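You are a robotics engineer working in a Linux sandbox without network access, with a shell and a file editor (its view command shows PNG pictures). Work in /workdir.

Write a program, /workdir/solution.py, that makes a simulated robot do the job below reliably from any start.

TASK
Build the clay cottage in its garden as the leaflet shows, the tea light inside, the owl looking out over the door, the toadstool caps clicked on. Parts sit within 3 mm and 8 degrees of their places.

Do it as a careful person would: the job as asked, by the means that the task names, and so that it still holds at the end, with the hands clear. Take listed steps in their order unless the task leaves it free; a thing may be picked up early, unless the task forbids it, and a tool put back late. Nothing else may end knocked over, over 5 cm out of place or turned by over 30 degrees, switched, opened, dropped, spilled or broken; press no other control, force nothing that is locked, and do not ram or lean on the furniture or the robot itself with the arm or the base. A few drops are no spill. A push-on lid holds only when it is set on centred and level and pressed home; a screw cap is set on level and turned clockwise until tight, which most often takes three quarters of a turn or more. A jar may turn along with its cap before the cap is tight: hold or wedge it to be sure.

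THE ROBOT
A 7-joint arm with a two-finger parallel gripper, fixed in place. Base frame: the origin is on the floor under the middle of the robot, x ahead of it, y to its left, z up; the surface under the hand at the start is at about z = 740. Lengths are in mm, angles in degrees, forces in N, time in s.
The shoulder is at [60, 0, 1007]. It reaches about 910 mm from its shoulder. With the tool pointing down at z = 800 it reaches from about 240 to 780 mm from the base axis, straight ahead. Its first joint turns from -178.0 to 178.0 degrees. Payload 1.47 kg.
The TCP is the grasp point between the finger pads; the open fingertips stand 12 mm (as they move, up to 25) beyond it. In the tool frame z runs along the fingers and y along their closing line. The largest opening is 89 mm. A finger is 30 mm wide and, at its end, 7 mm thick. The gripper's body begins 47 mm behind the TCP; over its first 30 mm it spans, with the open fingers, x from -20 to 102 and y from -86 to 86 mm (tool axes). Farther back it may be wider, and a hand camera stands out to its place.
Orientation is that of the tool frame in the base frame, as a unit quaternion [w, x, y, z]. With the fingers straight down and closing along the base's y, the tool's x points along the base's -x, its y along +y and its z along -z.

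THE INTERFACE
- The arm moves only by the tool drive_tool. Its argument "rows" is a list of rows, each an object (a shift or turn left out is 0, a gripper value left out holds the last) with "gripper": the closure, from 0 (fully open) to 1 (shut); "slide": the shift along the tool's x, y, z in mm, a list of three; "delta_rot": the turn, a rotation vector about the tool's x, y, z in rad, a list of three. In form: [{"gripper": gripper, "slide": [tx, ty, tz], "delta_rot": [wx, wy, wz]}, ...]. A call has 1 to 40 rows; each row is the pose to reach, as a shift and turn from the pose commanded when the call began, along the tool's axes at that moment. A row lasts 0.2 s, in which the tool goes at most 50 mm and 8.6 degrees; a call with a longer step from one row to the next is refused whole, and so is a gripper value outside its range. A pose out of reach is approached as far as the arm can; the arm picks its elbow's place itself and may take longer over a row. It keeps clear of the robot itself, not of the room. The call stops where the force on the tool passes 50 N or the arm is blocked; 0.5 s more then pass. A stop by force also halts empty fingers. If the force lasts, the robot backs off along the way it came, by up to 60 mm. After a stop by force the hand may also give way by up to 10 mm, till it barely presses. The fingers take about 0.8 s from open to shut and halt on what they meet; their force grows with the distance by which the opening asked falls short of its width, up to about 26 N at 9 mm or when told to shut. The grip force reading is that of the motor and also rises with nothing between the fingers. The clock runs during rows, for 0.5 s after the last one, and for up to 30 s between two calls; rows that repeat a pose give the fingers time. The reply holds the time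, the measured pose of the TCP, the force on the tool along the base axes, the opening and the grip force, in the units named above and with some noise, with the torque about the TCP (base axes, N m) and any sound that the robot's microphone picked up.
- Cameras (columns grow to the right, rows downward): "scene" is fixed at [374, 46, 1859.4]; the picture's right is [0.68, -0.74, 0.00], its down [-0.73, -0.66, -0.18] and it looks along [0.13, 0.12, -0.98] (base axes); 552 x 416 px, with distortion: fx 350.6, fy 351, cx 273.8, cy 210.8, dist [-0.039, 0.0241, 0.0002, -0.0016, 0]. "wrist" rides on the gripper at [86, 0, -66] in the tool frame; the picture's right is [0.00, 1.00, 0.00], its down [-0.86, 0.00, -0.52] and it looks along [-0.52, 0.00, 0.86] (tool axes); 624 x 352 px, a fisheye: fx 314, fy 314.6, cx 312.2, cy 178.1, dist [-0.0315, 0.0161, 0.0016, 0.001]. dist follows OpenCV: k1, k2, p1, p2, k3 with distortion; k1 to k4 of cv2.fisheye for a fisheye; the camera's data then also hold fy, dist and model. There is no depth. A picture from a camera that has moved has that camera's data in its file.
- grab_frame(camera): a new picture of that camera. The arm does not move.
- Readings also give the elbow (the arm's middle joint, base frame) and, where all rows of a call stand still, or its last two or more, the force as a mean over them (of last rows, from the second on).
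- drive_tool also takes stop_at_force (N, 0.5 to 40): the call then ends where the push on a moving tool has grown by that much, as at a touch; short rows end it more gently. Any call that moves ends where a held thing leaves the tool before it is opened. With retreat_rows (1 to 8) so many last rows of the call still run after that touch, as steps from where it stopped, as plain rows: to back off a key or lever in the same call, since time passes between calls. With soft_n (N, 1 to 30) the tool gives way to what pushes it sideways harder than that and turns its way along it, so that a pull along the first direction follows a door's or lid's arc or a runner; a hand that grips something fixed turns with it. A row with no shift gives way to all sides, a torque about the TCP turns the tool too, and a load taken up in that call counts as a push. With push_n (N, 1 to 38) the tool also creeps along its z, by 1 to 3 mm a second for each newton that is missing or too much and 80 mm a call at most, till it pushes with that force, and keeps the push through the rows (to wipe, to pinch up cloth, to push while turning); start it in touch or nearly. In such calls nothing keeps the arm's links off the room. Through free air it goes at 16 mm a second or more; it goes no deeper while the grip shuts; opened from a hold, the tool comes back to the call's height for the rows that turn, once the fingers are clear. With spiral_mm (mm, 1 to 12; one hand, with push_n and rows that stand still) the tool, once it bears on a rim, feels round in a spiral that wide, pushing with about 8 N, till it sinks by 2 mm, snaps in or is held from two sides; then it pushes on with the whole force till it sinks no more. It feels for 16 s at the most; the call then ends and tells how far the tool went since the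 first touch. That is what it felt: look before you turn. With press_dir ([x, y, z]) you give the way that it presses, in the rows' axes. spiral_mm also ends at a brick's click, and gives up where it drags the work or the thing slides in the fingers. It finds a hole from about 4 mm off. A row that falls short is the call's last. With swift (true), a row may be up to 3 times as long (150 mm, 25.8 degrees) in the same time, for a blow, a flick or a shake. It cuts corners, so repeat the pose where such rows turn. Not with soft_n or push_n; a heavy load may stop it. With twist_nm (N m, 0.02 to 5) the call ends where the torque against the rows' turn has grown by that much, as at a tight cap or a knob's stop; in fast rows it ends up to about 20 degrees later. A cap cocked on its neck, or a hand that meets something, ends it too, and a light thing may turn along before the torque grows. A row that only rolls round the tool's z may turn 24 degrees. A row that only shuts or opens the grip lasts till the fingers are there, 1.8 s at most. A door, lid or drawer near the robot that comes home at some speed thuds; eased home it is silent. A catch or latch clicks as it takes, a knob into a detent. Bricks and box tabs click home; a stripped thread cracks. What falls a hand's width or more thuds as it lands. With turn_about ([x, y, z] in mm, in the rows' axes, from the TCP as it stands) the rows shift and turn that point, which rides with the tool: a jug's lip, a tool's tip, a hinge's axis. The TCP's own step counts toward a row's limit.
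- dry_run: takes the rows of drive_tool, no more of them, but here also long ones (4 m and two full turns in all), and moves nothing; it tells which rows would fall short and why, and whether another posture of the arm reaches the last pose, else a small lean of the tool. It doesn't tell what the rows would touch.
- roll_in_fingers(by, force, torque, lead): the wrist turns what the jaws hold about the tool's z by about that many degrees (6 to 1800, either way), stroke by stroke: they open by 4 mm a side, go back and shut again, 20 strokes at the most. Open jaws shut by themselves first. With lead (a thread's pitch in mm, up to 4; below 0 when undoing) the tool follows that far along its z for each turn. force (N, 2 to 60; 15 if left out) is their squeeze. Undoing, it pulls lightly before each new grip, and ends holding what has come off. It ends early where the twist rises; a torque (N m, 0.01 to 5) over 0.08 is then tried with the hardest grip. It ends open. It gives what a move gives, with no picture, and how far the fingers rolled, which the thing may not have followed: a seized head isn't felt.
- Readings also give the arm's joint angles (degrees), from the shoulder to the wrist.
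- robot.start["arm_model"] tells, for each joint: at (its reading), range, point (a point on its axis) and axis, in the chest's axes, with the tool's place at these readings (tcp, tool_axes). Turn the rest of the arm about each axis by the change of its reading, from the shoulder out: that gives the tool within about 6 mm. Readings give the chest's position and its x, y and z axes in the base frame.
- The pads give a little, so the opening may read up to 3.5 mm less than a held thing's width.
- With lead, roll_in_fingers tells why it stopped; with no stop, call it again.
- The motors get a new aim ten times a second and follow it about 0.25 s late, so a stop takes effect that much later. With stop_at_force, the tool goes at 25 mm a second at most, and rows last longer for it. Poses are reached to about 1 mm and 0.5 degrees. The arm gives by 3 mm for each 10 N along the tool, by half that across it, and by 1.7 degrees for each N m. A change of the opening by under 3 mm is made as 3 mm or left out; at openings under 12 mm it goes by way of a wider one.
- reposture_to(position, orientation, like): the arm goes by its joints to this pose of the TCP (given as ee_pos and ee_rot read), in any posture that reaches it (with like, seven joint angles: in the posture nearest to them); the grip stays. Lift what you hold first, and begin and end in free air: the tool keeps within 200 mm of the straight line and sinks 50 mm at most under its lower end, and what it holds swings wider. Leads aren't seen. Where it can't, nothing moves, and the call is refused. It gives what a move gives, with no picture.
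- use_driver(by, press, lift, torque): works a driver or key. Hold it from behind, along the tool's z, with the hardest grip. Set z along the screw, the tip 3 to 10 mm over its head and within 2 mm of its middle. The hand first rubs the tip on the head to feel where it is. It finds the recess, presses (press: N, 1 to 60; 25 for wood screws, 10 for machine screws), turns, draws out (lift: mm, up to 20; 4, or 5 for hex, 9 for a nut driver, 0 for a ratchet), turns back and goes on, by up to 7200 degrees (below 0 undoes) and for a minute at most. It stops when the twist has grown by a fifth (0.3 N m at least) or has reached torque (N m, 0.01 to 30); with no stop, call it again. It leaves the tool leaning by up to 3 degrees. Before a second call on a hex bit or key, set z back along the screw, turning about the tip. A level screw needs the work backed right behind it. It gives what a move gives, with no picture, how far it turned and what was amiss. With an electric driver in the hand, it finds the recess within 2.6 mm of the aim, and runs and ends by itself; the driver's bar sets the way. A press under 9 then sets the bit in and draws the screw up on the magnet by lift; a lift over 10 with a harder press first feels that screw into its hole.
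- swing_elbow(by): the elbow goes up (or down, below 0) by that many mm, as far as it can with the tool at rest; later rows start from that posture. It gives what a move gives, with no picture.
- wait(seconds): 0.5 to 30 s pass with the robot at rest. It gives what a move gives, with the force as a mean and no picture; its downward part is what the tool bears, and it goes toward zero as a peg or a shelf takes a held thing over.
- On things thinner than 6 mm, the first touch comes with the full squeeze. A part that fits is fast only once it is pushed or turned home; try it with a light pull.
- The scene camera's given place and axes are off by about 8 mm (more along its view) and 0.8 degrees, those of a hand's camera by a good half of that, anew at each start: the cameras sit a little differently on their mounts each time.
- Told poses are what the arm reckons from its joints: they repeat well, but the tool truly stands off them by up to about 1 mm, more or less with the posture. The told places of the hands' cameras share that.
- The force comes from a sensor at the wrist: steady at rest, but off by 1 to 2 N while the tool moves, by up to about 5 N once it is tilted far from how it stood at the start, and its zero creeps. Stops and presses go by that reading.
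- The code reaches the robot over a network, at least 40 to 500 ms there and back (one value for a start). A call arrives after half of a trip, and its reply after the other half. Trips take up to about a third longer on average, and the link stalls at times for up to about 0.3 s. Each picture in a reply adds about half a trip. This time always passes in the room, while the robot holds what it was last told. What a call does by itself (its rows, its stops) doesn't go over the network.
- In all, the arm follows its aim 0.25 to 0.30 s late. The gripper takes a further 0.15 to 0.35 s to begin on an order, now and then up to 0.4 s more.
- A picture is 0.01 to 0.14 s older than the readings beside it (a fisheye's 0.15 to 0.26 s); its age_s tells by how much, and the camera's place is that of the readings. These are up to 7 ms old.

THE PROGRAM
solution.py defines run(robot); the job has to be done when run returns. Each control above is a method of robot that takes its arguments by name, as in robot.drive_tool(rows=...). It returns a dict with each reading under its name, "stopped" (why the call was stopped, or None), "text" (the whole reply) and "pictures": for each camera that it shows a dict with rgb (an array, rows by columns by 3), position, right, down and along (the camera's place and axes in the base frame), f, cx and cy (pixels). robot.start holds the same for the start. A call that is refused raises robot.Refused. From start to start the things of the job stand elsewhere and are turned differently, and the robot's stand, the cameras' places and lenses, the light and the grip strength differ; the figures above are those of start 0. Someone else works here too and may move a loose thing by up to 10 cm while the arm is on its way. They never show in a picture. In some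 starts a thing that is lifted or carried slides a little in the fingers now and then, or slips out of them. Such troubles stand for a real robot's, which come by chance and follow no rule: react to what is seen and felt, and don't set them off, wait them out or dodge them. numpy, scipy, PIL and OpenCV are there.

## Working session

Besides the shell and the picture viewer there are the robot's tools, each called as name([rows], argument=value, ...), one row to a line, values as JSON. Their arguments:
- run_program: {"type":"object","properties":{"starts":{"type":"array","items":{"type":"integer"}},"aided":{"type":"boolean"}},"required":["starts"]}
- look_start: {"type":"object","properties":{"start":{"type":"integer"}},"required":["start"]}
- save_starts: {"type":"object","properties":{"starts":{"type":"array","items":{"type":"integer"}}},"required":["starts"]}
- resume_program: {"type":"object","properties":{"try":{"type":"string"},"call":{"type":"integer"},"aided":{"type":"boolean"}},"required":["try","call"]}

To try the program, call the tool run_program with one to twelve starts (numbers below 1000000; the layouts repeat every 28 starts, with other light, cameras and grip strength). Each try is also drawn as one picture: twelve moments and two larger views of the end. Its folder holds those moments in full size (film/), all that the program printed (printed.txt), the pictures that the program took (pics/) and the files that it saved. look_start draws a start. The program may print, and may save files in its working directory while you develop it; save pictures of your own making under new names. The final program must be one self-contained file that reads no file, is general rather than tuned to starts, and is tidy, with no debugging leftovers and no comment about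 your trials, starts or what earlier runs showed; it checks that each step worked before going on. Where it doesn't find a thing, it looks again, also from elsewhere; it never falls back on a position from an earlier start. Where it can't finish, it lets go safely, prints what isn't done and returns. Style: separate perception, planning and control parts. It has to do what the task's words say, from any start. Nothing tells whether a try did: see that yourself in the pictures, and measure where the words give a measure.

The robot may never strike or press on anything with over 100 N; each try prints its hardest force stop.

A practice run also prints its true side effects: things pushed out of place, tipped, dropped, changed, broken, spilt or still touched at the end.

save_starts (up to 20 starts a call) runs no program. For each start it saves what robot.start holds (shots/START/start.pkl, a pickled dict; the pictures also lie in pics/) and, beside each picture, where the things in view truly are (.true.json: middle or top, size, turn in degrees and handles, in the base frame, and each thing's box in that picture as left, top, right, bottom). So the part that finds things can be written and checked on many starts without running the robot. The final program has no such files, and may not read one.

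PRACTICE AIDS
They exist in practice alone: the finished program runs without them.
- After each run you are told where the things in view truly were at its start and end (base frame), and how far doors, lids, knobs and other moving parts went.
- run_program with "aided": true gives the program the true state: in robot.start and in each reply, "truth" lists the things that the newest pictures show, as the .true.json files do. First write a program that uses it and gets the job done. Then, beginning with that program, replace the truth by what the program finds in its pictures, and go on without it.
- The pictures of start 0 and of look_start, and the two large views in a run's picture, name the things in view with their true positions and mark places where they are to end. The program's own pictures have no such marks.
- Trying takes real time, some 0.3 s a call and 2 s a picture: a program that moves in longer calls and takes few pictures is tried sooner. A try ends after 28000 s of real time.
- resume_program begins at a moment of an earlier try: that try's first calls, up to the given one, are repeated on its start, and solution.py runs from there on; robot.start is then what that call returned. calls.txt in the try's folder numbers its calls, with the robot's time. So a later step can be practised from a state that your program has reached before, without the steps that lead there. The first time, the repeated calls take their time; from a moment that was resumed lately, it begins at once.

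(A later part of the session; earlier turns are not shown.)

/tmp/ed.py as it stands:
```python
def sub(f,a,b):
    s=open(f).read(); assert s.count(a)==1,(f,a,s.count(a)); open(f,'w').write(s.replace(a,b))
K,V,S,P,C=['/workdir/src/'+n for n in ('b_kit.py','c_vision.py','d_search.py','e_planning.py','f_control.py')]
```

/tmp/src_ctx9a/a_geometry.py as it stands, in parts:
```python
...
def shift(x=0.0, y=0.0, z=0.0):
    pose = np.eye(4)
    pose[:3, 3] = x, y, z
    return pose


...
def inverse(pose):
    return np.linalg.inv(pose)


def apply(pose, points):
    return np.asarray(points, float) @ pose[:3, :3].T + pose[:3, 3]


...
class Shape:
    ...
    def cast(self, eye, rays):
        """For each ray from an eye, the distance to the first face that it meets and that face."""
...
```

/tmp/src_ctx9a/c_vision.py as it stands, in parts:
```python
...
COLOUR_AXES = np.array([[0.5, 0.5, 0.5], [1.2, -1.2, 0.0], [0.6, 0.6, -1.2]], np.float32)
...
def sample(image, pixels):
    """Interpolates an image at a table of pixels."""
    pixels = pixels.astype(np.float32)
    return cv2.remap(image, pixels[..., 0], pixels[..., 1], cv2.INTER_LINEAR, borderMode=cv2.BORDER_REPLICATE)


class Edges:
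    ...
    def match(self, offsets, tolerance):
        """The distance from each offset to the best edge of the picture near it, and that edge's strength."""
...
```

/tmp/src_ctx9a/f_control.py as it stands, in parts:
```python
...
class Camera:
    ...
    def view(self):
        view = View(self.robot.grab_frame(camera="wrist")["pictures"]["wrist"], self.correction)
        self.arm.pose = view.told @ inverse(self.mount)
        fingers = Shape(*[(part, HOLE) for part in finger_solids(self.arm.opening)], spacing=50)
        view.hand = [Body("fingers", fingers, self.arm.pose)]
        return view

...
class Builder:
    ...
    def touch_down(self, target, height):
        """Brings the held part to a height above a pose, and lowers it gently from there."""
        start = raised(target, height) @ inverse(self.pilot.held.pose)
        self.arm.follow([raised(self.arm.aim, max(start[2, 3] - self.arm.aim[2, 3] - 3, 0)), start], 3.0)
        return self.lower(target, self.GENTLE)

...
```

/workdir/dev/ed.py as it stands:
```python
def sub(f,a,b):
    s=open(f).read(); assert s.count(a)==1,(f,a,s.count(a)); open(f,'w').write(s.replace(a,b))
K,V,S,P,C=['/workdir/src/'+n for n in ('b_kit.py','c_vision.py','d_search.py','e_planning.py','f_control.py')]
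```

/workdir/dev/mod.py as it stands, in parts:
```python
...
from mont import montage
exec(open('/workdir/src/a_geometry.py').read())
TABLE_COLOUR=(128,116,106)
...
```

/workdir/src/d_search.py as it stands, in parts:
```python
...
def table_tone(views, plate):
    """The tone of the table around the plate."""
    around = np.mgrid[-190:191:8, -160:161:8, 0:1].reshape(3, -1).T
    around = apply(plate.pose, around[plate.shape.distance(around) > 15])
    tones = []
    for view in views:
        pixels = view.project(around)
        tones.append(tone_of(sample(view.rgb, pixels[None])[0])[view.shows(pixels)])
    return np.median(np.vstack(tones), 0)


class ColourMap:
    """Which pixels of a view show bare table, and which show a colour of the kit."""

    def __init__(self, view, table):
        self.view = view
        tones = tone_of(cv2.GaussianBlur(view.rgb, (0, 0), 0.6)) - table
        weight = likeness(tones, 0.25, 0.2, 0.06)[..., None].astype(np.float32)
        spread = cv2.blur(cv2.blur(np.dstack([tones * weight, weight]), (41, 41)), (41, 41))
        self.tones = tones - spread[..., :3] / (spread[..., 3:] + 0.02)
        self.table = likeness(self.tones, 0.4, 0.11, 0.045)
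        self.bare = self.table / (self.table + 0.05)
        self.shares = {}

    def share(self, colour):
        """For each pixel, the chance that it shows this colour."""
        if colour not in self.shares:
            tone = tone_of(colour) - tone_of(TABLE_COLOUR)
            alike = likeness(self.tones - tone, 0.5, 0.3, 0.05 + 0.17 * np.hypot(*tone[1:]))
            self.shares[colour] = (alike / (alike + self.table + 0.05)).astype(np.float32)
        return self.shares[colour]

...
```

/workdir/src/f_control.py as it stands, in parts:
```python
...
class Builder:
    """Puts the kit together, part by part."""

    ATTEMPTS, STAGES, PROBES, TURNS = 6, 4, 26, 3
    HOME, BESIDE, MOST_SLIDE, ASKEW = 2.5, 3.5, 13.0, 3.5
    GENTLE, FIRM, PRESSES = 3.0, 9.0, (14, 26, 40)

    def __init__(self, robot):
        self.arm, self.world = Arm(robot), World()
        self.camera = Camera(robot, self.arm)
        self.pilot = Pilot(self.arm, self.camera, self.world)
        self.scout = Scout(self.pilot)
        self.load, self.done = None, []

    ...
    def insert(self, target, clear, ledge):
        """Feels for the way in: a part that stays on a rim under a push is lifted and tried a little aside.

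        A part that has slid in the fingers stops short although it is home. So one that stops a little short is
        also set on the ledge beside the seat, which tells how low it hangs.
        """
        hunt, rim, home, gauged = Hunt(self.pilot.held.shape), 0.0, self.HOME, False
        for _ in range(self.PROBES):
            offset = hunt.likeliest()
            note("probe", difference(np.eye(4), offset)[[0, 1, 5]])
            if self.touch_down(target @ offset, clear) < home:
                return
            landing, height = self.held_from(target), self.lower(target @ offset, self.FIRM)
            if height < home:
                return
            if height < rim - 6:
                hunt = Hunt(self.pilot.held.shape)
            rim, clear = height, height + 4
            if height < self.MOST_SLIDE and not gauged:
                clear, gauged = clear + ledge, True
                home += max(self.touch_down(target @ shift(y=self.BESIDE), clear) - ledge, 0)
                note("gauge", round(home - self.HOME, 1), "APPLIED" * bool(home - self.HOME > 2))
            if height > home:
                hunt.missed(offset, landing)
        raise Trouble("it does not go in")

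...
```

```bash
cd /workdir && cat src/a_geometry.py src/c_vision.py
```

```text
"""Builds the clay cottage night light in its garden, in the order of the leaflet."""
import contextlib
import functools
import itertools
from dataclasses import dataclass, field

import cv2
import numpy as np
from scipy import ndimage
from scipy.spatial import ConvexHull
from scipy.spatial.transform import Rotation

# ======================================================================================
# Geometry. Poses are 4 x 4 matrices; lengths are in mm and angles in degrees.
# ======================================================================================

TABLE_Z = 740.0


def shift(x=0.0, y=0.0, z=0.0):
    pose = np.eye(4)
    pose[:3, 3] = x, y, z
    return pose


def turn(x=0.0, y=0.0, z=0.0):
    """The pose of a rotation vector."""
    pose = np.eye(4)
    pose[:3, :3] = Rotation.from_rotvec([x, y, z], degrees=True).as_matrix()
    return pose


def step(delta):
    """The pose of a shift (first three numbers) and a rotation vector (last three)."""
    return shift(*delta[:3]) @ turn(*delta[3:])


def difference(a, b):
    """The six numbers for which a @ step(...) is b."""
    relative = inverse(a) @ b
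    return np.r_[relative[:3, 3], Rotation.from_matrix(relative[:3, :3]).as_rotvec(degrees=True)]


def inverse(pose):
    return np.linalg.inv(pose)


def apply(pose, points):
    return np.asarray(points, float) @ pose[:3, :3].T + pose[:3, 3]


def on_table(x, y, yaw=0.0):
    return shift(x, y, TABLE_Z) @ turn(z=yaw)


def raised(pose, height):
    return shift(z=height) @ pose


def yaw_of(pose):
    return np.degrees(np.arctan2(pose[1, 0] - pose[0, 1], pose[0, 0] + pose[1, 1]))


def tilt_of(pose):
    return np.degrees(np.arccos(np.clip(pose[2, 2], -1, 1)))


def wrap(angle):
    return (angle + 180) % 360 - 180


def unit(vectors):
    return vectors / (np.linalg.norm(vectors, axis=-1, keepdims=True) + 1e-12)


def box(x, y, z):
    """The corners of a box; each argument is a pair of limits, or a width about zero."""
    return np.array(list(itertools.product(*[v if np.ndim(v) else (-v / 2, v / 2) for v in (x, y, z)])), float)


def lathe(profile, at=(0, 0), sides=24):
    """The points of a solid turned about z, from pairs of diameter and height."""
    angles = np.arange(sides) * 2 * np.pi / sides
    return np.array([(at[0] + d / 2 * np.cos(a), at[1] + d / 2 * np.sin(a), z) for d, z in profile for a in angles])


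def slab(outline, y):
    """The points of an outline in x and z, drawn out between two values of y."""
    return np.array([(x, side, z) for x, z in outline for side in y], float)


def oval(middle, size):
    """The points of an ellipsoid."""
    ball = lathe([(np.cos(a), np.sin(a) / 2) for a in np.radians([-80, -55, -28, 0, 28, 55, 80])], sides=14)
    return ball * size + middle


class Shape:
    """A union of coloured convex solids, each given by its corner points."""

    CREASE = np.cos(np.radians(32))

    def __init__(self, *solids, spacing=2.0):
        self.solids = solids
        planes, colours, samples = [], [], []
        for points, colour in solids:
            hull = ConvexHull(points)
            _, first = np.unique(hull.equations.round(4), axis=0, return_index=True)
            planes.append(hull.equations[first])
            colours += [colour] * len(first)
            samples += self._edge_samples(hull, spacing)
        self.first_plane = np.cumsum([0] + [len(p) for p in planes[:-1]])
        self.solid_of = np.repeat(np.arange(len(planes)), [len(p) for p in planes])
        self.planes = np.vstack(planes)
        self.colours = np.array(colours, float)
        self.points, self.tangents, self.left, self.right = np.array(samples).transpose(1, 0, 2)
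        self.corners = np.vstack([points for points, _ in solids])
        self.low, self.high = self.corners.min(0), self.corners.max(0)
        self.middle = (self.low + self.high) / 2
        self.radius = np.linalg.norm(self.corners - self.middle, axis=1).max()

    @staticmethod
    def _edge_samples(hull, spacing):
        samples = []
        normals = hull.equations[:, :3]
        for facet, corners in enumerate(hull.simplices):
            for k, other in enumerate(hull.neighbors[facet]):
                if other > facet and normals[facet] @ normals[other] < 0.9999:
                    a, b = hull.points[np.delete(corners, k)]
                    count = max(1, round(np.linalg.norm(b - a) / spacing))
                    samples += [(a + (b - a) * (i + 0.5) / count, unit(b - a), normals[facet], normals[other])
                                for i in range(count)]
        return samples

    def edges_from(self, eye):
        """Points and tangents of the creases and outlines that face an eye."""
        sight = eye - self.points
        left, right = (sight * self.left).sum(1) > 0, (sight * self.right).sum(1) > 0
        keep = (left != right) | (left & ((self.left * self.right).sum(1) < self.CREASE))
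        return self.points[keep], self.tangents[keep]

    def cast(self, eye, rays):
        """For each ray from an eye, the distance to the first face that it meets and that face."""
        slope = rays @ self.planes[:, :3].T
        slope[slope == 0] = 1e-12
        reach = -(self.planes[:, :3] @ eye + self.planes[:, 3]) / slope
        entering = np.where(slope < 0, reach, -np.inf)
        enter = np.maximum.reduceat(entering, self.first_plane, axis=1)
        leave = np.minimum.reduceat(np.where(slope > 0, reach, np.inf), self.first_plane, axis=1)
        enter[(enter > leave) | (enter < 0)] = np.inf
        solid = enter.argmin(1)
        return enter.min(1), np.where(self.solid_of == solid[:, None], entering, -np.inf).argmax(1)

    def distance(self, points):
        """How far each point is outside the shape, at least; below zero inside."""
        outside = points @ self.planes[:, :3].T + self.planes[:, 3]
        return np.maximum.reduceat(outside, self.first_plane, axis=1).min(1)

# ======================================================================================
# Perception: cameras, and fitting the shapes to the edges in their pictures.
# ======================================================================================

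# Brightness and two colour differences; the latter weigh more, since shade leaves them alone.
COLOUR_AXES = np.array([[0.5, 0.5, 0.5], [1.2, -1.2, 0.0], [0.6, 0.6, -1.2]], np.float32)
PROFILE_STEP = 0.5
CELL = 2.0


@dataclass(eq=False)
class Body:
    """A shape at a pose in the base frame, with the bodies that stand on it."""
    name: str
    shape: Shape
    pose: np.ndarray
    riders: list = field(default_factory=list)

    @property
    def middle(self):
        return apply(self.pose, self.shape.middle)

    @property
    def toppled(self):
        return tilt_of(self.pose) > 2

    def at(self, pose):
        return Body(self.name, self.shape, pose)

    def move_to(self, pose):
        for rider in self.riders:
            rider.move_to(pose @ inverse(self.pose) @ rider.pose)
        self.pose = pose
        self.__dict__.pop("relief", None)

    def with_riders(self):
        return [self] + [body for rider in self.riders for body in rider.with_riders()]

    def as_one(self):
        """The body and its riders as a single body."""
        solids = [(apply(inverse(self.pose) @ body.pose, points), colour)
                  for body in self.with_riders() for points, colour in body.shape.solids]
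        return Body(self.name, Shape(*solids), self.pose) if self.riders else self

    def distance(self, points):
        return self.shape.distance(apply(inverse(self.pose), points))

    def relief(self):
        """The first cell of the table's grid under the body, and the body's heights from there on."""
        corners = apply(self.pose, self.shape.corners)[:, :2] / CELL
        first, last = np.floor(corners.min(0)).astype(int), np.ceil(corners.max(0)).astype(int)
        cells = np.mgrid[first[0]:last[0] + 1, first[1]:last[1] + 1].reshape(2, -1).T
        eye = self.middle + (0, 0, 1e6)
        rays = unit(np.c_[cells * CELL, np.full(len(cells), TABLE_Z)] - eye) @ self.pose[:3, :3]
        depth = np.concatenate([self.shape.cast(apply(inverse(self.pose), eye), some)[0]
                                for some in np.array_split(rays, len(rays) // 2000 + 1)])
        return first, np.maximum(eye[2] - depth, 0).astype(np.float32).reshape(last - first + 1)


def new_body(name, pose=np.eye(4)):
    return Body(name, SHAPES[name], pose)


class View:
    """A picture with its camera, and the bodies of the hand that stand in its way."""

    def __init__(self, picture, correction=np.eye(4)):
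        self.rgb = picture["rgb"].astype(np.float32)
        self.size = np.array(self.rgb.shape[1::-1])
        self.told = shift(*picture["position"])
        axes = np.array([picture["right"], picture["down"], picture["along"]], float).T
        self.told[:3, :3] = Rotation.from_matrix(axes).as_matrix()
        self.pose = self.told @ correction
        self.focal = np.array([picture["f"], picture.get("fy", picture["f"])])
        self.centre = np.array([picture["cx"], picture["cy"]])
        self.dist = np.array(picture.get("dist", np.zeros(5)), float)
        self.fisheye = picture.get("model") == "fisheye"
        self.hand = []
        self.features = cv2.GaussianBlur(self.rgb @ COLOUR_AXES.T, (0, 0), 0.6)

    @property
    def eye(self):
        return self.pose[:3, 3]

    def project(self, points):
        """The pixels of points in the base frame."""
        p = apply(inverse(self.pose), points)
        if self.fisheye:
            radius = np.hypot(p[..., 0], p[..., 1]) + 1e-9
            angle = np.arctan2(radius, p[..., 2])
            flat = p[..., :2] * (angle * np.polyval(np.r_[self.dist[::-1], 1], angle ** 2) / radius)[..., None]
        else:
            k1, k2, p1, p2, k3 = self.dist
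            x, y = (np.clip(p[..., i] / np.maximum(p[..., 2], 1), -2, 2) for i in (0, 1))
            r2 = x * x + y * y
            scale = 1 + r2 * (k1 + r2 * (k2 + r2 * k3))
            flat = np.stack([x * scale + 2 * p1 * x * y + p2 * (r2 + 2 * x * x),
                             y * scale + 2 * p2 * x * y + p1 * (r2 + 2 * y * y)], -1)
        return flat * self.focal + self.centre

    def rays(self, pixels):
        """The directions, in the base frame, in which pixels look."""
        flat = ((np.asarray(pixels, float) - self.centre) / self.focal).reshape(-1, 1, 2)
        undistort = cv2.fisheye.undistortPoints if self.fisheye else cv2.undistortPoints
        flat = undistort(flat, np.eye(3), self.dist).reshape(-1, 2)
        return unit(np.c_[flat, np.ones(len(flat))]) @ self.pose[:3, :3].T

    def shows(self, pixels, margin=2):
        inside = ((pixels >= margin) & (pixels <= self.size - 1 - margin)).all(-1)
        if self.fisheye:
            inside &= np.linalg.norm((pixels - self.centre) / self.focal, axis=-1) < 1.03
        return inside

    def cast(self, rays, bodies):
        """For each ray: the distance, colour and index of the first body that it meets (-1: the table)."""
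        depth, owner = np.full(len(rays), np.inf), np.full(len(rays), -1)
        colour = np.tile(np.array(TABLE_COLOUR, float), (len(rays), 1))
        for index, body in enumerate(list(bodies) + self.hand):
            towards = body.middle - self.eye
            near = np.flatnonzero(towards @ towards - np.maximum(rays @ towards, 0) ** 2 < body.shape.radius ** 2)
            if len(near):
                reach, face = body.shape.cast(apply(inverse(body.pose), self.eye), rays[near] @ body.pose[:3, :3])
                first = reach < depth[near]
                near, face = near[first], face[first]
                upward = body.shape.planes[face, :3] @ body.pose[2, :3]
                depth[near], owner[near] = reach[first], index
                colour[near] = body.shape.colours[face] * (0.58 + 0.42 * upward)[:, None]
        return depth, colour, owner


def sample(image, pixels):
    """Interpolates an image at a table of pixels."""
    pixels = pixels.astype(np.float32)
    return cv2.remap(image, pixels[..., 0], pixels[..., 1], cv2.INTER_LINEAR, borderMode=cv2.BORDER_REPLICATE)


class Edges:
    """The edges that a body should show in a view, and how well the picture bears them out nearby."""

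    def __init__(self, view, body, others, reach, most=450):
        self.view = view
        points, tangents = body.shape.edges_from(apply(inverse(body.pose), view.eye))
        world = apply(body.pose, points)
        pixels = view.project(world)
        along = view.project(world + 0.1 * tangents @ body.pose[:3, :3].T) - pixels
        pixel_size = np.linalg.norm(world - view.eye, axis=1) / view.focal[0]
        keep = np.flatnonzero(view.shows(pixels, 3) & (np.linalg.norm(along, axis=1) * pixel_size > 0.025))
        keep = keep[::max(1, len(keep) // (2 * most))]
        normals = unit(along[keep])[:, ::-1] * (1, -1)
        contrast = np.zeros((0, 3))
        if len(keep):
            contrast = self._expected_contrast(world[keep], pixels[keep], normals, body, others)
        clear = np.linalg.norm(contrast, axis=1) > 14
        keep = keep[clear]
        self.points, self.pixels, self.normals = points[keep], pixels[keep], normals[clear]
        self.offsets = np.arange(-reach, reach + PROFILE_STEP / 2, PROFILE_STEP)
        self.response = self._response(unit(contrast[clear])) if len(keep) else np.zeros((0, len(self.offsets)))
        level = max(np.median(view.features[::8, ::8, 0]), 40.0)
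        self.strength = self.response / (self.response + 0.035 * level)

    def __len__(self):
        return len(self.points)

    def _expected_contrast(self, world, pixels, normals, body, others):
        """The step in colour across each edge; zero where it is hidden or borders on the hand."""
        view, bodies = self.view, [body] + list(others)
        distance = np.linalg.norm(world - view.eye, axis=1)
        before, after = (view.cast(view.rays(pixels + side * 0.6 * normals), bodies) for side in (-1, 1))
        own = [(owner == 0) & (np.abs(depth - distance) < 7) for depth, _, owner in (before, after)]
        free = [(depth > distance - 7) & (owner < len(bodies)) for depth, _, owner in (before, after)]
        return (after[1] - before[1]) @ COLOUR_AXES.T * ((own[0] | own[1]) & free[0] & free[1])[:, None]

    def _response(self, contrast):
        """The slope of the picture across each edge, in the expected sense."""
        offsets = np.r_[self.offsets[0] - PROFILE_STEP, self.offsets, self.offsets[-1] + PROFILE_STEP]
        across = self.pixels[:, None] + offsets[:, None] * self.normals[:, None]
        along = (self.normals[:, ::-1] * (1, -1))[:, None]
        colours = sum(sample(self.view.features, across + k * along) for k in (-1.2, 0, 1.2)) / 3
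        profile = (colours * contrast[:, None]).sum(2)
        return np.maximum(profile[:, 2:] - profile[:, :-2], 0) / (2 * PROFILE_STEP)

    def offset_at(self, pose):
        """How far across its edge each point lies when the body is at a pose."""
        return ((self.view.project(apply(pose, self.points)) - self.pixels) * self.normals).sum(1)

    def slopes(self, pose):
        """The change of those offsets with each of the six numbers of a step of the body."""
        here = self.offset_at(pose)
        return np.stack([(self.offset_at(pose @ step(0.05 * e)) - here) / 0.05 for e in np.eye(6)], 1)

    def match(self, offsets, tolerance):
        """The distance from each offset to the best edge of the picture near it, and that edge's strength."""
        r = self.response
        peak = (r[:, 1:-1] >= r[:, :-2]) & (r[:, 1:-1] > r[:, 2:])
        closeness = np.exp(-0.5 * ((self.offsets[1:-1] - offsets[:, None]) / tolerance) ** 2)
        best = (peak * np.sqrt(r[:, 1:-1]) * closeness).argmax(1)
        rows = np.arange(len(r))
        a, b, c = (r[rows, best + k] for k in range(3))
        found = self.offsets[best + 1] + PROFILE_STEP * np.clip((a - c) / (2 * (a - 2 * b + c) - 1e-9), -1, 1)
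        return found - offsets, self.strength[rows, best + 1] * peak[rows, best]

    def weighted_match(self, pose, tolerance):
        error, strength = self.match(self.offset_at(pose), tolerance)
        return error, strength ** 2 / (1 + (error / (0.6 * tolerance)) ** 2) ** 2


@dataclass
class Fit:
    """A pose, the share of the expected edges that the pictures bear out, and how many there are."""
    pose: np.ndarray
    score: float
    count: int


def search_pose(edge_sets, pose, spans):
    """The best pose on a grid that reaches as far as spans along the six numbers of a step."""
    slopes = [edges.slopes(pose) for edges in edge_sets]
    speed = np.sqrt((np.vstack(slopes) ** 2).mean(0)) + 1e-6
    counts = np.minimum(np.ceil(np.array(spans) * speed / 0.8), 12).astype(int)
    grid = np.array(list(itertools.product(*[np.linspace(-s, s, 2 * n + 1) for s, n in zip(spans, counts)])))
    total = np.zeros(len(grid))
    for edges, slope in zip(edge_sets, slopes):
        rows = np.arange(0, len(edges), max(1, sum(map(len, edge_sets)) // 350))
        table = ndimage.gaussian_filter1d(edges.strength[rows] ** 2, 1.0, axis=1)
        table[:, [0, -1]] = 0
        index = np.rint((grid @ slope[rows].T - edges.offsets[0]) / PROFILE_STEP).astype(int)
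        total += table[np.arange(len(rows)), np.clip(index, 0, table.shape[1] - 1)].sum(1)
    return pose @ step(grid[total.argmax()])


def refine_pose(edge_sets, pose, prior, sigmas, tolerances):
    """Least squares on the matched edges, held to a prior pose by sigmas for the six numbers of a step."""
    stiffness = np.diag(1 / np.maximum(sigmas, 1e-3) ** 2)
    for tolerance in tolerances:
        normal, gradient = stiffness.copy(), stiffness @ difference(pose, prior)
        for edges in edge_sets:
            error, weight = edges.weighted_match(pose, tolerance)
            slope = edges.slopes(pose)
            normal += slope.T @ (slope * weight[:, None])
            gradient += slope.T @ (weight * error)
        pose = pose @ step(np.linalg.solve(normal, gradient))
    return pose


def fit_body(views, body, others, sigmas, spans=None):
    """Fits a body to views, starting at its pose; with spans, a search of that reach comes first.

    Sigmas and spans count along the axes of the body.
    """
    def edges_at(at, reach):
        return [edges for edges in (Edges(view, body.at(at), others, reach) for view in views) if len(edges)]

    pose = body.pose
    if spans is not None:
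        distance = min(np.linalg.norm(body.middle - view.eye) for view in views)
        travel = np.linalg.norm(spans[:3]) + np.radians(max(spans[3:])) * body.shape.radius
        edge_sets = edges_at(pose, min(np.ceil(travel * views[0].focal[0] / distance) + 2, 45))
        if edge_sets:
            pose = search_pose(edge_sets, pose, spans)
    for tolerances in ((2.5, 2.0, 1.5), (1.5, 1.2, 1.0), (1.0, 1.0)):
        edge_sets = edges_at(pose, 5)
        if not edge_sets:
            return Fit(body.pose, 0.0, 0)
        pose = refine_pose(edge_sets, pose, body.pose, sigmas, tolerances)
    error, strength = np.hstack([edges.match(edges.offset_at(pose), 1.0) for edges in edge_sets])
    return Fit(pose, float(np.mean((np.abs(error) < 0.8) & (strength > 0.4))), len(error))


def calibrate_camera(views, body):
    """Finds together how the hand's camera sits on its mount and where a body is, from many sides of it."""
    fits = [(view, fit_body([view], body, [], (20, 20, 10, 1, 1, 5), (18, 18, 9, 0, 0, 0))) for view in views]
    fits = [(view, fit) for view, fit in fits if fit.score > 0.5 and fit.count > 150]
    matrix = np.vstack([np.c_[view.told[:3, :3], -np.eye(3)[:, :2]] for view, _ in fits] + [0.02 * np.eye(5)])
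    wanted = np.concatenate([(body.pose - fit.pose)[:3, 3] for _, fit in fits] + [np.zeros(5)])
    first = np.linalg.lstsq(matrix, wanted, rcond=None)[0]
    correction, pose = shift(*first[:3]), shift(*first[3:]) @ body.pose
    sigmas = np.array([8, 8, 8, 0.8, 0.8, 0.8, 30, 30, 0.1, 0.02, 0.02, 10])
    for tolerance in (4.0, 3.0, 2.0, 1.5, 1.0, 1.0):
        normal = np.diag(1 / sigmas ** 2)
        level = on_table(*pose[:2, 3], yaw_of(pose))
        gradient = normal @ np.r_[difference(correction, np.eye(4)), difference(pose, level)]
        for view, _ in fits:
            view.pose = view.told @ correction
            edges = Edges(view, body.at(pose), [], 8)
            error, weight = edges.weighted_match(pose, tolerance)
            weight *= 30 / len(edges)
            moved = [view.pose @ step(-0.05 * e) @ inverse(view.pose) @ pose for e in np.eye(6)]
            slope = np.c_[np.stack([edges.offset_at(m) / 0.05 for m in moved], 1), edges.slopes(pose)]
            normal += slope.T @ (slope * weight[:, None])
            gradient += slope.T @ (weight * error)
        delta = np.linalg.solve(normal, gradient)
        correction, pose = correction @ step(delta[:6]), pose @ step(delta[6:])
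    for view in views:
        view.pose = view.told @ correction
    return correction, pose
```

```bash
cd /workdir && grep -n "\.rgb" src/*.py && python3 - <<'EOF'
exec(open('/workdir/dev/ed.py').read())
G='/workdir/src/a_geometry.py'
sub(G,'''        """For each ray from an eye, the distance to the first face that it meets and that face."""
        slope''','''        """For each ray from an eye, the distance to the first face that it meets and that face."""
        bundles = np.array_split(rays, len(rays) * len(self.planes) // 50000 + 1)
        return [np.concatenate(parts) for parts in zip(*[self._cast(eye, bundle) for bundle in bundles])]

    def _cast(self, eye, rays):
        slope''')
sub(V,'''        depth = np.concatenate([self.shape.cast(apply(inverse(self.pose), eye), some)[0]
                                for some in np.array_split(rays, len(rays) // 2000 + 1)])
''','''        depth = self.shape.cast(apply(inverse(self.pose), eye), rays)[0]
''')
sub(V,'''        self.rgb = picture["rgb"].astype(np.float32)
''','''        self.rgb = picture["rgb"]
''')
sub(V,'''cv2.GaussianBlur(self.rgb @ COLOUR_AXES.T, (0, 0), 0.6)''','''cv2.GaussianBlur(self.rgb.astype(np.float32) @ COLOUR_AXES.T, (0, 0), 0.6)''')
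sub(S,'''cv2.GaussianBlur(view.rgb, (0, 0), 0.6)''','''cv2.GaussianBlur(view.rgb.astype(np.float32), (0, 0), 0.6)''')
sub(S,'''sample(view.rgb, pixels[None])''','''sample(view.rgb.astype(np.float32), pixels[None])''')
sub(S,'''which show a colour of the kit."""

''','''which show a colour of the kit."""

    COLOURS_KEPT = 6

''')
sub(S,'''        if colour not in self.shares:
''','''        if colour not in self.shares:
            self.shares = dict(list(self.shares.items())[1 - self.COLOURS_KEPT:])
''')
EOF
python3 dev/t_mem.py
```

```text
src/c_vision.py:69:        self.rgb = picture["rgb"].astype(np.float32)
src/c_vision.py:70:        self.size = np.array(self.rgb.shape[1::-1])
src/c_vision.py:80:        self.features = cv2.GaussianBlur(self.rgb @ COLOUR_AXES.T, (0, 0), 0.6)
src/d_search.py:27:        tones.append(tone_of(sample(view.rgb, pixels[None])[0])[view.shows(pixels)])
src/d_search.py:36:        tones = tone_of(cv2.GaussianBlur(view.rgb, (0, 0), 0.6)) - table
import         now   86 peak   86 MB  cpu 0.9
15
views          now  141 peak  140 MB  cpu 1.1
0.8473753636486193
plate          now  193 peak  285 MB  cpu 5.2
leaflet        now  195 peak  285 MB  cpu 8.1
[ 0.39 -0.48  9.02 -0.4   0.21 -0.29]
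calib          now  196 peak  285 MB  cpu 11.9
maps           now  228 peak  285 MB  cpu 12.1
0.7185169520873028
rack           now  285 peak  285 MB  cpu 22.1
0.877 [810.1 111.3] roof           now  297 peak  297 MB  cpu 23.9
0.8433 [227.21 505.04] large tier     now  298 peak  298 MB  cpu 25.4
0.8466 [259.1  626.41] medium tier    now  298 peak  298 MB  cpu 26.6
0.8369 [403.92 584.29] small tier     now  298 peak  298 MB  cpu 27.5
0.7419 [601.55 162.45] tea light      now  298 peak  298 MB  cpu 28.5
0.6501 [513.93  79.49] fence          now  298 peak  298 MB  cpu 31.4
0.7612 [696.26 222.73] cap            now  298 peak  298 MB  cpu 31.9
0.6928 [646.05 117.91] owl            now  298 peak  298 MB  cpu 42.5
0.8108 [786.81 -14.92] chimney pot    now  298 peak  298 MB  cpu 43.4
0.4179 [546.94 -36.23] chimney        now  298 peak  298 MB  cpu 44.6
terrain        now  309 peak  308 MB  cpu 44.7
toppled        now  309 peak  309 MB  cpu 51.0
```

```bash
cd /workdir && awk -F'[][]' '$2>=130 && $2<=350' runs/050_start172/notes.txt | grep -v "stock\|racked" | cut -c1-110 | (head -48; echo ...; tail -52)
```

```text
[132] lower 3.0 [ 0.08  0.2   0.39  0.15 -0.08 -0.06] 
[137]   fit plate [-0.15 -0.34 -0.06 -0.   -0.   -0.01] 0.99 1030
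[137]   fit doorway gable [ 0.14 -0.31  0.    0.    0.   -0.16] 0.87 159
[137] == window gable 0.2 w 9 lean 0 tip 0  [0.2]
[140]   fit rack [-0.11  0.56 -0.01 -0.    0.   -0.18] 0.63 323
[140]   fit window gable [-0.34 -0.11  0.    0.    0.    0.01] 0.84 289
[143]   fit window gable [ 0.29 -0.24  0.04  0.01  0.    0.04] 0.65 158
[145] gripped 9.3 9 [ 0.24 -0.2   0.22  0.11 -0.04 -0.21]
[150]   fit plate [-0.02  0.12  0.04 -0.   -0.   -0.  ] 0.9 646
[150] probe [0. 0. 0.]
[152] lower 3.0 [-0.06  0.25  8.98  0.06 -0.02  0.05] 
[153] lower 9.0 [ 0.01  0.31  8.48  0.06 -0.02  0.05] 
[155] lower 3.0 [-0.25 -0.2  10.58  0.06 -0.02  0.05] 
[155] gauge 0.6 
[155] probe [ 0.  -0.4  0. ]
[157] lower 3.0 [ 0.25 -0.16  0.48  0.06 -0.02  0.05] 
[162]   fit plate [ 0.02 -0.01 -0.01  0.   -0.   -0.02] 0.85 775
[162]   fit window gable [-0.06 -0.21 -0.    0.   -0.   -0.02] 0.9 162
[162] == side wall 0.8 w 9 lean 3 tip 0  [0.8, 0.8]
[165]   fit rack [ 0.73 -0.33  0.04  0.   -0.    0.11] 0.49 528
[165]   fit side wall [-0.35 -0.05 -0.    0.   -0.    0.  ] 0.88 205
[168]   fit side wall [ 0.12 -0.43 -0.05  0.01 -0.    0.01] 0.46 152
[170] gripped 9.3 9 [ 0.07  0.08 -0.04 -0.04 -0.13 -0.1 ]
[175]   fit plate [ 0.77  0.45  0.1   0.   -0.01  0.05] 0.87 1078
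[175] probe [0. 0. 0.]
[179] lower 3.0 [-0.08  0.18  3.92  0.16 -0.05  0.02] 
[180] lower 9.0 [-0.16  0.05  3.92  0.12  0.06  0.02] 
[182] lower 3.0 [-0.05 -1.31 67.93 -0.46 -0.04  0.04] 
[182] gauge 0.0 
[182] probe [ 0.  -0.6  0. ]
[184] lower 3.0 [ 0.14  0.55 67.73  0.25  0.36  0.02] 
[186] lower 9.0 [1.25 0.64 3.92 0.01 0.02 0.03] 
[186] probe [0.  0.8 0. ]
[188] lower 3.0 [ 0.2  -0.43  4.22 -0.1  -0.02  0.03] 
[189] lower 9.0 [-0.01 -0.48  4.22 -0.03  0.13  0.03] 
[189] probe [-0.6 -0.4  0. ]
[191] lower 3.0 [-0.15  0.2   4.02 -0.03  0.13  0.03] 
[192] lower 9.0 [-0.16  0.06  4.02 -0.03  0.13  0.03] 
[192] probe [ 0.8 -0.4  0. ]
[194] lower 3.0 [-0.07  0.11  4.12 -0.14  0.08  0.03] 
[195] lower 9.0 [0.09 0.38 4.12 0.01 0.02 0.03] 
[195] probe [-0.8  0.6  0. ]
[197] lower 3.0 [ 0.17  0.1   4.02 -0.1  -0.02  0.03] 
[198] lower 9.0 [ 0.01 -0.23  4.03  0.08  0.17  0.13] 
[198] probe [ 0. -1.  0.]
[200] lower 3.0 [-0.44  0.92  6.22  0.27 -0.01  0.13] 
[201] lower 9.0 [ 0.04  0.68  4.02  0.27 -0.01  0.13] 
[201] probe [0.8 0.6 0. ]
...
```

```bash
cd /workdir && awk -F'[][]' '$2>=370 && $2<=440' runs/050_start173/notes.txt | cut -c1-110 | head -60
```

```text
[373] press 14  [-0.38  0.7   0.94 -0.11 -0.01  0.09] stopped in row 14: the force on the tool changed by as m
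[375] heard snap
[375] press 26 snap [0.98 1.   2.04 0.15 0.31 0.09] stopped in row 20: the force on the tool changed by as muc
[376] == fence 6.6 w 57.2 lean 16 tip 0  [6.6, None, 18.1]
[380]   fit fence [-0.07 -0.24  0.02  0.   -0.    0.29] 0.55 345
[383]   fit fence [-0.06 -0.07  0.05  0.    0.   -0.02] 0.49 332
[385] gripped 57.3 57.2 [-0.07  0.6   0.18 -0.01  0.01 -0.26]
[390]   fit plate [ 0.44  0.56  0.    0.    0.   -0.06] 0.89 308
[390] probe [0. 0. 0.]
[392] lower 3.0 [ 0.51 -0.2  12.36  0.04 -0.25  0.1 ] 
[393] lower 9.0 [ 0.68  0.36 12.36  0.04 -0.25  0.1 ] 
[395] lower 3.0 [-0.13  0.16 12.36  0.04 -0.25  0.1 ] 
[395] gauge 2.4 APPLIED
[395] probe [-0.4  0.   0. ]
[397] lower 3.0 [ 0.09  0.27 12.06  0.04 -0.25  0.1 ] 
[398] lower 9.0 [-0.26  0.36 12.06  0.04 -0.25  0.1 ] 
[398] probe [-0.2 -0.6  0. ]
[400] lower 3.0 [ 0.24 -0.57 11.46  0.04 -0.25  0.1 ] 
[401] lower 9.0 [ 0.36 -0.86 11.16  0.04 -0.25  0.1 ] 
[401] probe [0.4 0.6 0. ]
[403] lower 3.0 [ 0.25  0.4  12.16  0.04 -0.25  0.1 ] 
[404] lower 9.0 [ 0.12  0.54 12.16  0.04 -0.25  0.1 ] 
[404] probe [-0.6 -0.4  0. ]
[406] lower 3.0 [-0.02  0.26 11.86  0.04 -0.25  0.1 ] 
[407] lower 9.0 [-0.05  0.9  11.96  0.04 -0.25  0.1 ] 
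[407] probe [-0.4  0.8  0. ]
[409] lower 3.0 [-0.45 -0.08 12.06  0.04 -0.25  0.1 ] 
[410] lower 9.0 [ 0.05  0.93 12.27  0.2  -0.22  0.26] 
[410] probe [ 0.6   0.2  -0.25]
[412] lower 3.0 [-0.    0.07 12.15 -0.06  0.11 -0.07] 
[413] lower 9.0 [ 0.01  0.47 12.06  0.09 -0.06 -0.25] 
[413] probe [ 0.6  -0.8  -0.25]
[415] lower 3.0 [ 0.15 -0.83 11.25 -0.06 -0.12 -0.26] 
[416] lower 9.0 [ 0.22 -0.89 10.64 -0.23  0.06 -0.12] 
[416] probe [ 0.2  -0.6  -0.25]
[418] lower 3.0 [-0.2  -0.62 11.44 -0.23  0.06 -0.12] 
[419] lower 9.0 [-0.06 -0.53 11.44 -0.17  0.14  0.04] 
[419] probe [ 1.2 -0.2  0. ]
[421] lower 3.0 [-0.45  0.95 12.14 -0.18  0.09  0.15] 
[422] lower 9.0 [ 0.01  0.56 12.05 -0.01 -0.09  0.02] 
[422] probe [-1.2 -0.2  0. ]
[424] lower 3.0 [ 0.54 -0.05 11.65 -0.01 -0.09  0.02] 
[425] lower 9.0 [ 0.35  0.31 11.85 -0.01 -0.09  0.02] 
[425] probe [-0.2  1.   0. ]
[427] lower 3.0 [ 0.03 -0.   11.95 -0.01 -0.09  0.02] 
[428] lower 9.0 [ 0.06  0.56 11.95 -0.01 -0.09  0.02] 
[428] probe [-0.8 -1.   0. ]
[430] lower 3.0 [ 0.51 -0.26  2.65 -0.01 -0.09  0.02] 
[436]   fit plate [-0.23 -0.18 -0.03  0.    0.   -0.04] 0.87 356
[436]   fit fence [-0.25  0.7   0.   -0.   -0.   -0.01] 0.62 265
[436] == fence 7.4 w 5.8 lean 40 tip 0  [7.4]
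[440]   fit fence [ 0.57  0.05 -0.   -0.    0.    0.39] 0.68 198
```

```bash
cd /workdir && awk -F'[][]' '$2>=255 && $2<=345' runs/050_start172/notes.txt | grep -v "stock\|racked" | cut -c1-110 | head -70
```

```text
[255] lower 9.0 [-0.51 -0.9   4.13 -0.51  0.07  0.39] 
[255] probe [1.   1.2  0.25]
[257] lower 3.0 [-0.23  0.43  4.33  0.08  0.17 -0.12] 
[258] lower 9.0 [-0.34 -0.2   4.23 -0.07  0.23 -0.12] 
[258] TROUBLE it does not go in
[263]   fit rack [ 0.12 -0.29  0.08  0.01 -0.   -0.02] 0.48 677
[263] probe [0. 0. 0.]
[265] lower 3.0 [-0.18 -0.06  3.62 -0.37  0.08 -0.13] 
[266] lower 9.0 [-0.18  0.3   3.52 -0.41  0.19 -0.02] 
[268] lower 3.0 [ 0.15 -0.02 12.62 -0.01  0.11 -0.14] 
[268] gauge 4.6 APPLIED
[268] probe [0. 0. 0.]
[270] lower 3.0 [ 0.28  0.09  3.72 -0.01  0.11 -0.14] 
[295] == side wall 0.8 w 9 lean 3 tip 0  [0.8, 0.8]
[298]   fit rack [ 0.19 -0.18  0.07  0.01  0.    0.  ] 0.6 534
[298]   fit side wall [ 0.59 -0.01 -0.    0.   -0.    0.  ] 0.86 205
[301]   fit side wall [-0.02  0.11 -0.05 -0.   -0.   -0.06] 0.5 151
[303] gripped 9.3 9 [-0.17  0.02  0.48  0.01 -0.14  0.18]
[308]   fit plate [-0.    0.27 -0.    0.   -0.   -0.01] 0.9 1072
[308] probe [0. 0. 0.]
[311] lower 3.0 [-1.03  0.1  37.69  0.1   0.41  0.05] 
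[312] lower 9.0 [-1.82 -0.27 23.79  0.05  0.51 -0.31] 
[312] probe [0. 0. 0.]
[314] lower 3.0 [-0.29  0.48 25.09  0.04  0.26 -0.1 ] 
[315] lower 9.0 [-0.32  0.   23.3   0.05  0.52 -0.46] 
[315] probe [ 0.2 -0.4  0. ]
[317] lower 3.0 [ 0.64  0.87 25.99  0.01  0.   -0.06] 
[318] lower 9.0 [ 0.49  0.59 23.68  0.15 -0.06 -0.46] 
[318] probe [-0.2 -0.6  0. ]
[320] lower 3.0 [ 0.9   0.5  25.48  0.45 -0.19 -0.32] 
[321] lower 9.0 [ 1.12  0.56 23.78  0.45 -0.19 -0.32] 
[321] probe [-0.2 -0.6  0. ]
[323] lower 3.0 [ 1.15  0.34 25.48  0.18 -0.42  0.05] 
[324] lower 9.0 [ 1.14  0.04 24.28  0.11 -0.57 -0.1 ] 
[324] probe [-0.2  -0.2   0.25]
[326] lower 3.0 [ 0.85 -0.04 27.38 -0.11 -0.29  0.27] 
[327] lower 9.0 [ 1.65 -0.08  9.58 -0.07 -0.4   0.16] 
[329] lower 3.0 [-0.8  -1.98 64.78 -0.36 -0.27  0.53] 
[329] gauge 0.0 
[329] probe [0.  0.2 0. ]
[332] lower 3.0 [ 0.83 -0.02 10.78 -0.18 -0.44  0.05] 
[333] lower 9.0 [ 0.92 -0.02  0.38 -0.08 -0.4   0.05] 
[338]   fit plate [ 0.28  1.25  0.02 -0.   -0.   -0.26] 0.89 794
[338]   fit side wall [-0.02  0.03 -0.   -0.   -0.    0.05] 0.95 77
[338] == side wall 0.8 w 9 lean 3 tip 0  [0.8]
[342]   fit rack [-0.55  0.07  0.03  0.01  0.   -0.07] 0.59 644
[342]   fit side wall [-0.4  -0.15 -0.    0.   -0.    0.01] 0.93 205
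[345]   fit side wall [-0.03 -0.1  -0.09  0.   -0.   -0.01] 0.35 151
```

```bash
cd /workdir && python3 - <<'EOF'
import glob,re
for f in sorted(glob.glob('runs/0[1-5]*/notes.txt')):
    cur=None;L=open(f).read().split('\n'); blocks=[]
    for l in L:
        t=l.split('] ',1)[-1]
        if t.startswith('=='): blocks.append([re.match(r'== ([a-z ]+)',t).group(1).strip(),[]])
        if t.startswith('TROUBLE'): blocks.append(['(back)',[]])
        if blocks and t.startswith('lower'): blocks[-1][1].append(float(t[t.index('[')+1:].split()[2]))
        if blocks and t.startswith('gauge'): blocks[-1][1].append('g')
    for n,h in blocks:
        if 'g' in h:
            i=h.index('g'); print('%-14s %s first %.1f ledge %.1f last %.1f -> true ledge %.1f  n=%d'%(n,f[5:17],h[i-2],h[i-1],h[-1] if h[-1]!='g' else -99,h[i-1]-(h[-1] if h[-1]!='g' else h[i-2]),len(h)))
        elif n=='side wall' and len(h)>1: print('   wall',f[5:17],h[:12])
EOF
```

```text
Traceback (most recent call last):
  File "<stdin>", line 8, in <module>
ValueError: could not convert string to float: '0.]'
```

```bash
cd /workdir && python3 - <<'EOF'
import glob,re
for f in sorted(glob.glob('runs/0[1-5]*/notes.txt')):
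    cur=None;L=open(f).read().split('\n'); blocks=[]
    for l in L:
        t=l.split('] ',1)[-1]
        if t.startswith('=='): blocks.append([re.match(r'== ([a-z ]+)',t).group(1).strip(),[]])
        if t.startswith('TROUBLE'): blocks.append(['(back)',[]])
        if blocks and t.startswith('lower'): blocks[-1][1].append(float(t[t.index('[')+1:].replace(']',' ').split()[2]))
        if blocks and t.startswith('gauge'): blocks[-1][1].append('g')
    for n,h in blocks:
        if 'g' in h:
            i=h.index('g'); print('%-14s %s first %.1f ledge %.1f last %.1f -> true ledge %.1f  n=%d'%(n,f[5:17],h[i-2],h[i-1],h[-1] if h[-1]!='g' else -99,h[i-1]-(h[-1] if h[-1]!='g' else h[i-2]),len(h)))
        elif n=='side wall' and len(h)>1: print('   wall',f[5:17],h[:12])
EOF
```

```text
   wall 016_start119 [0.0, 0.0]
   wall 016_start119 [0.0, 0.0]
   wall 017_start113 [0.0, 0.0, 0.0]
   wall 017_start115 [0.0, 0.0]
   wall 017_start118 [0.0, 0.0, 0.0, 0.0, 0.0, 0.0, 0.0, 0.0, 0.0, 0.0, 0.0, 0.0]
   wall 017_start134 [0.0, 0.0, 0.0, 0.0, 0.0, 0.0, 0.0, 0.0, 0.0, 0.0, 0.0, 0.0]
   wall 017_start134 [0.0, 0.0, 0.0, 0.0, 0.0, 0.0, 0.0, 0.0, 0.0, -0.25, 0.0, 0.0]
   wall 018_start122 [0.0, 0.0, 0.0, 0.0, 0.0, 0.0]
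   wall 018_start126 [0.0, 0.0]
side wall      019_start129 first 0.0 ledge 0.0 last 0.0 -> true ledge 0.0  n=5
fence          019_start129 first 0.0 ledge 0.0 last 0.0 -> true ledge 0.0  n=6
window gable   019_start130 first 0.0 ledge 0.0 last -0.2 -> true ledge 0.2  n=8
fence          019_start130 first 0.0 ledge 0.0 last 0.0 -> true ledge 0.0  n=21
door           019_start131 first 0.0 ledge 0.0 last 0.0 -> true ledge 0.0  n=6
fence          019_start131 first 0.0 ledge 0.0 last 0.0 -> true ledge 0.0  n=11
small tier     019_start132 first 0.0 ledge 0.0 last 0.0 -> true ledge 0.0  n=6
tea light      019_start133 first 0.0 ledge 0.0 last 0.0 -> true ledge 0.0  n=5
doorway gable  019_start133 first 0.0 ledge 0.0 last 0.0 -> true ledge 0.0  n=6
cap            019_start133 first 0.0 ledge 0.0 last 0.0 -> true ledge 0.0  n=5
fence          019_start133 first 0.0 ledge 0.0 last 0.0 -> true ledge 0.0  n=5
side wall      019_start135 first 0.0 ledge 0.0 last 0.0 -> true ledge 0.0  n=5
large tier     019_start135 first 0.0 ledge 0.0 last 0.0 -> true ledge 0.0  n=5
small tier     019_start135 first 0.0 ledge 0.0 last 0.0 -> true ledge 0.0  n=8
fence          019_start135 first 0.0 ledge 0.0 last 0.0 -> true ledge 0.0  n=9
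side wall      019_start136 first 0.0 ledge 0.0 last 0.0 -> true ledge 0.0  n=7
side wall      019_start136 first 0.0 ledge 0.0 last 0.0 -> true ledge 0.0  n=5
doorway gable  019_start137 first 0.0 ledge 0.0 last 0.0 -> true ledge 0.0  n=26
window gable   019_start138 first 0.2 ledge 0.0 last 0.2 -> true ledge -0.2  n=30
cap            019_start138 first 0.0 ledge 0.0 last 0.0 -> true ledge 0.0  n=5
side wall      019_start139 first 0.0 ledge 0.0 last 0.0 -> true ledge 0.0  n=5
fence          019_start139 first 0.0 ledge 0.0 last 0.0 -> true ledge 0.0  n=7
   wall 026_start140 [82.29, 0.09]
window gable   026_start141 first 11.8 ledge 13.1 last 6.2 -> true ledge 6.9  n=12
side wall      026_start141 first 3.5 ledge 31.6 last 0.3 -> true ledge 31.3  n=10
roof           026_start141 first 5.7 ledge 13.6 last 5.8 -> true ledge 7.7  n=5
roof           026_start143 first 5.8 ledge 13.4 last 6.0 -> true ledge 7.4  n=5
window gable   026_start147 first 8.6 ledge 10.5 last 0.4 -> true ledge 10.1  n=5
side wall      026_start148 first 5.8 ledge 73.7 last 6.0 -> true ledge 67.7  n=5
window gable   026_start149 first 7.3 ledge 17.5 last 7.4 -> true ledge 10.1  n=5
side wall      026_start149 first 8.7 ledge 76.7 last 8.5 -> true ledge 68.2  n=5
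tea light      027_start137 first 4.2 ledge 14.3 last 4.4 -> true ledge 9.9  n=5
door           027_start141 first 4.6 ledge 14.5 last 4.5 -> true ledge 10.0  n=5
fence          027_start141 first 4.7 ledge 14.4 last 4.8 -> true ledge 9.6  n=5
doorway gable  027_start148 first 3.2 ledge 13.3 last 3.0 -> true ledge 10.3  n=5
roof           027_start148 first 6.8 ledge 14.8 last 6.7 -> true ledge 8.1  n=5
door           027_start150 first 3.5 ledge 13.7 last 3.7 -> true ledge 10.0  n=5
side wall      027_start150 first 6.1 ledge 74.1 last 5.9 -> true ledge 68.2  n=5
   wall 027_start151 [81.49, 0.09]
window gable   027_start152 first 9.7 ledge 9.5 last -0.3 -> true ledge 9.8  n=6
   wall 027_start152 [81.27, -0.13]
door           027_start153 first 4.1 ledge 13.9 last 4.0 -> true ledge 9.9  n=5
side wall      027_start153 first 5.2 ledge 73.2 last 5.2 -> true ledge 68.0  n=5
medium tier    027_start153 first 3.6 ledge 33.5 last 3.6 -> true ledge 29.9  n=5
door           031_start156 first 2.6 ledge 12.7 last 2.7 -> true ledge 10.0  n=5
tea light      031_start159 first 5.4 ledge 15.2 last 5.1 -> true ledge 10.1  n=5
window gable   036_start156 first 3.0 ledge 13.1 last 3.2 -> true ledge 9.9  n=5
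doorway gable  050_start166 first 6.4 ledge 16.1 last 6.1 -> true ledge 10.0  n=5
tea light      050_start167 first 3.7 ledge 13.3 last 3.3 -> true ledge 10.0  n=5
   wall 050_start167 [80.81, 77.06, 0.51]
fence          050_start167 first 3.1 ledge 13.4 last 3.2 -> true ledge 10.2  n=5
   wall 050_start169 [81.42, 0.32]
   wall 050_start169 [82.13, 0.33]
large tier     050_start170 first 3.8 ledge 53.8 last 4.0 -> true ledge 49.8  n=5
fence          050_start170 first 4.3 ledge 14.1 last 4.2 -> true ledge 9.9  n=6
window gable   050_start172 first 8.5 ledge 10.6 last 0.5 -> true ledge 10.1  n=5
side wall      050_start172 first 3.9 ledge 67.9 last 4.2 -> true ledge 63.7  n=54
(back)         050_start172 first 3.5 ledge 12.6 last 3.7 -> true ledge 8.9  n=5
side wall      050_start172 first 9.6 ledge 64.8 last 0.4 -> true ledge 64.4  n=16
   wall 050_start172 [8.84, 0.34]
chimney        050_start172 first 11.3 ledge 11.3 last 2.3 -> true ledge 9.0  n=8
fence          050_start173 first 12.4 ledge 12.4 last 2.6 -> true ledge 9.7  n=27
door           050_start175 first 3.8 ledge 13.8 last 3.8 -> true ledge 10.0  n=5
```

```bash
cd /workdir && python3 - <<'EOF'
exec(open('/workdir/dev/ed.py').read())
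sub(C,'''                home += max(self.touch_down(target @ shift(y=self.BESIDE), clear) - ledge, 0)
''','''                beside = target @ shift(y=self.BESIDE + ledge * self.FLARE)
                home += max(self.touch_down(beside, clear) - ledge, 0)
''')
sub(C,'''    HOME, BESIDE, MOST_SLIDE, ASKEW = 2.5, 3.5, 13.0, 3.5
''','''    HOME, BESIDE, FLARE, MOST_SLIDE, ASKEW = 2.5, 3.2, 0.04, 13.0, 3.5
''')
EOF
cp -r src /tmp/src_ctx9b
cat runs/029_start159/printed.txt | cut -c1-200; grep -n "" runs/029_start159/calls.txt | sed -n 290,312p; ls runs/030_start159; head -30 runs/030_start159/notes.txt | cut -c1-200; head -3 runs/030_start159/calls.txt
```

```text
large tier: the arm was stopped (stopped in row 6: the held thing left the tool; the commanded pose is now the measured one)
large tier: it is not to be seen
large tier: it is not to be seen
large tier: it is not to be seen
large tier: the large tier is not where it was
large tier: the large tier is not where it was
Stopped: the large tier could not be put in its place. Not done: large tier, medium tier, small tier, cap, cap, fence, fence.
290:290 786.3 s grab_frame
291:291 789.9 s drive_tool
292:292 792.1 s reposture_to
293:293 794.0 s drive_tool
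294:294 799.2 s drive_tool
295:295 799.7 s grab_frame
296:296 803.6 s drive_tool
297:297 804.1 s grab_frame
298:298 808.0 s drive_tool
299:299 808.5 s grab_frame
300:300 812.5 s drive_tool
301:301 813.0 s grab_frame
302:302 816.8 s drive_tool
303:303 817.4 s grab_frame
304:304 821.2 s drive_tool
305:305 821.8 s grab_frame
306:306 825.2 s drive_tool
307:307 825.7 s grab_frame
308:308 829.9 s drive_tool
309:309 830.3 s grab_frame
310:310 834.4 s drive_tool
311:311 834.8 s grab_frame
312:312 838.9 s drive_tool
calls.txt
film
film.png
pics
printed.txt
solution.py
1 1.8 s drive_tool
2 6.4 s drive_tool
3 6.8 s grab_framehead: cannot open 'runs/030_start159/notes.txt' for reading: No such file or directory
```

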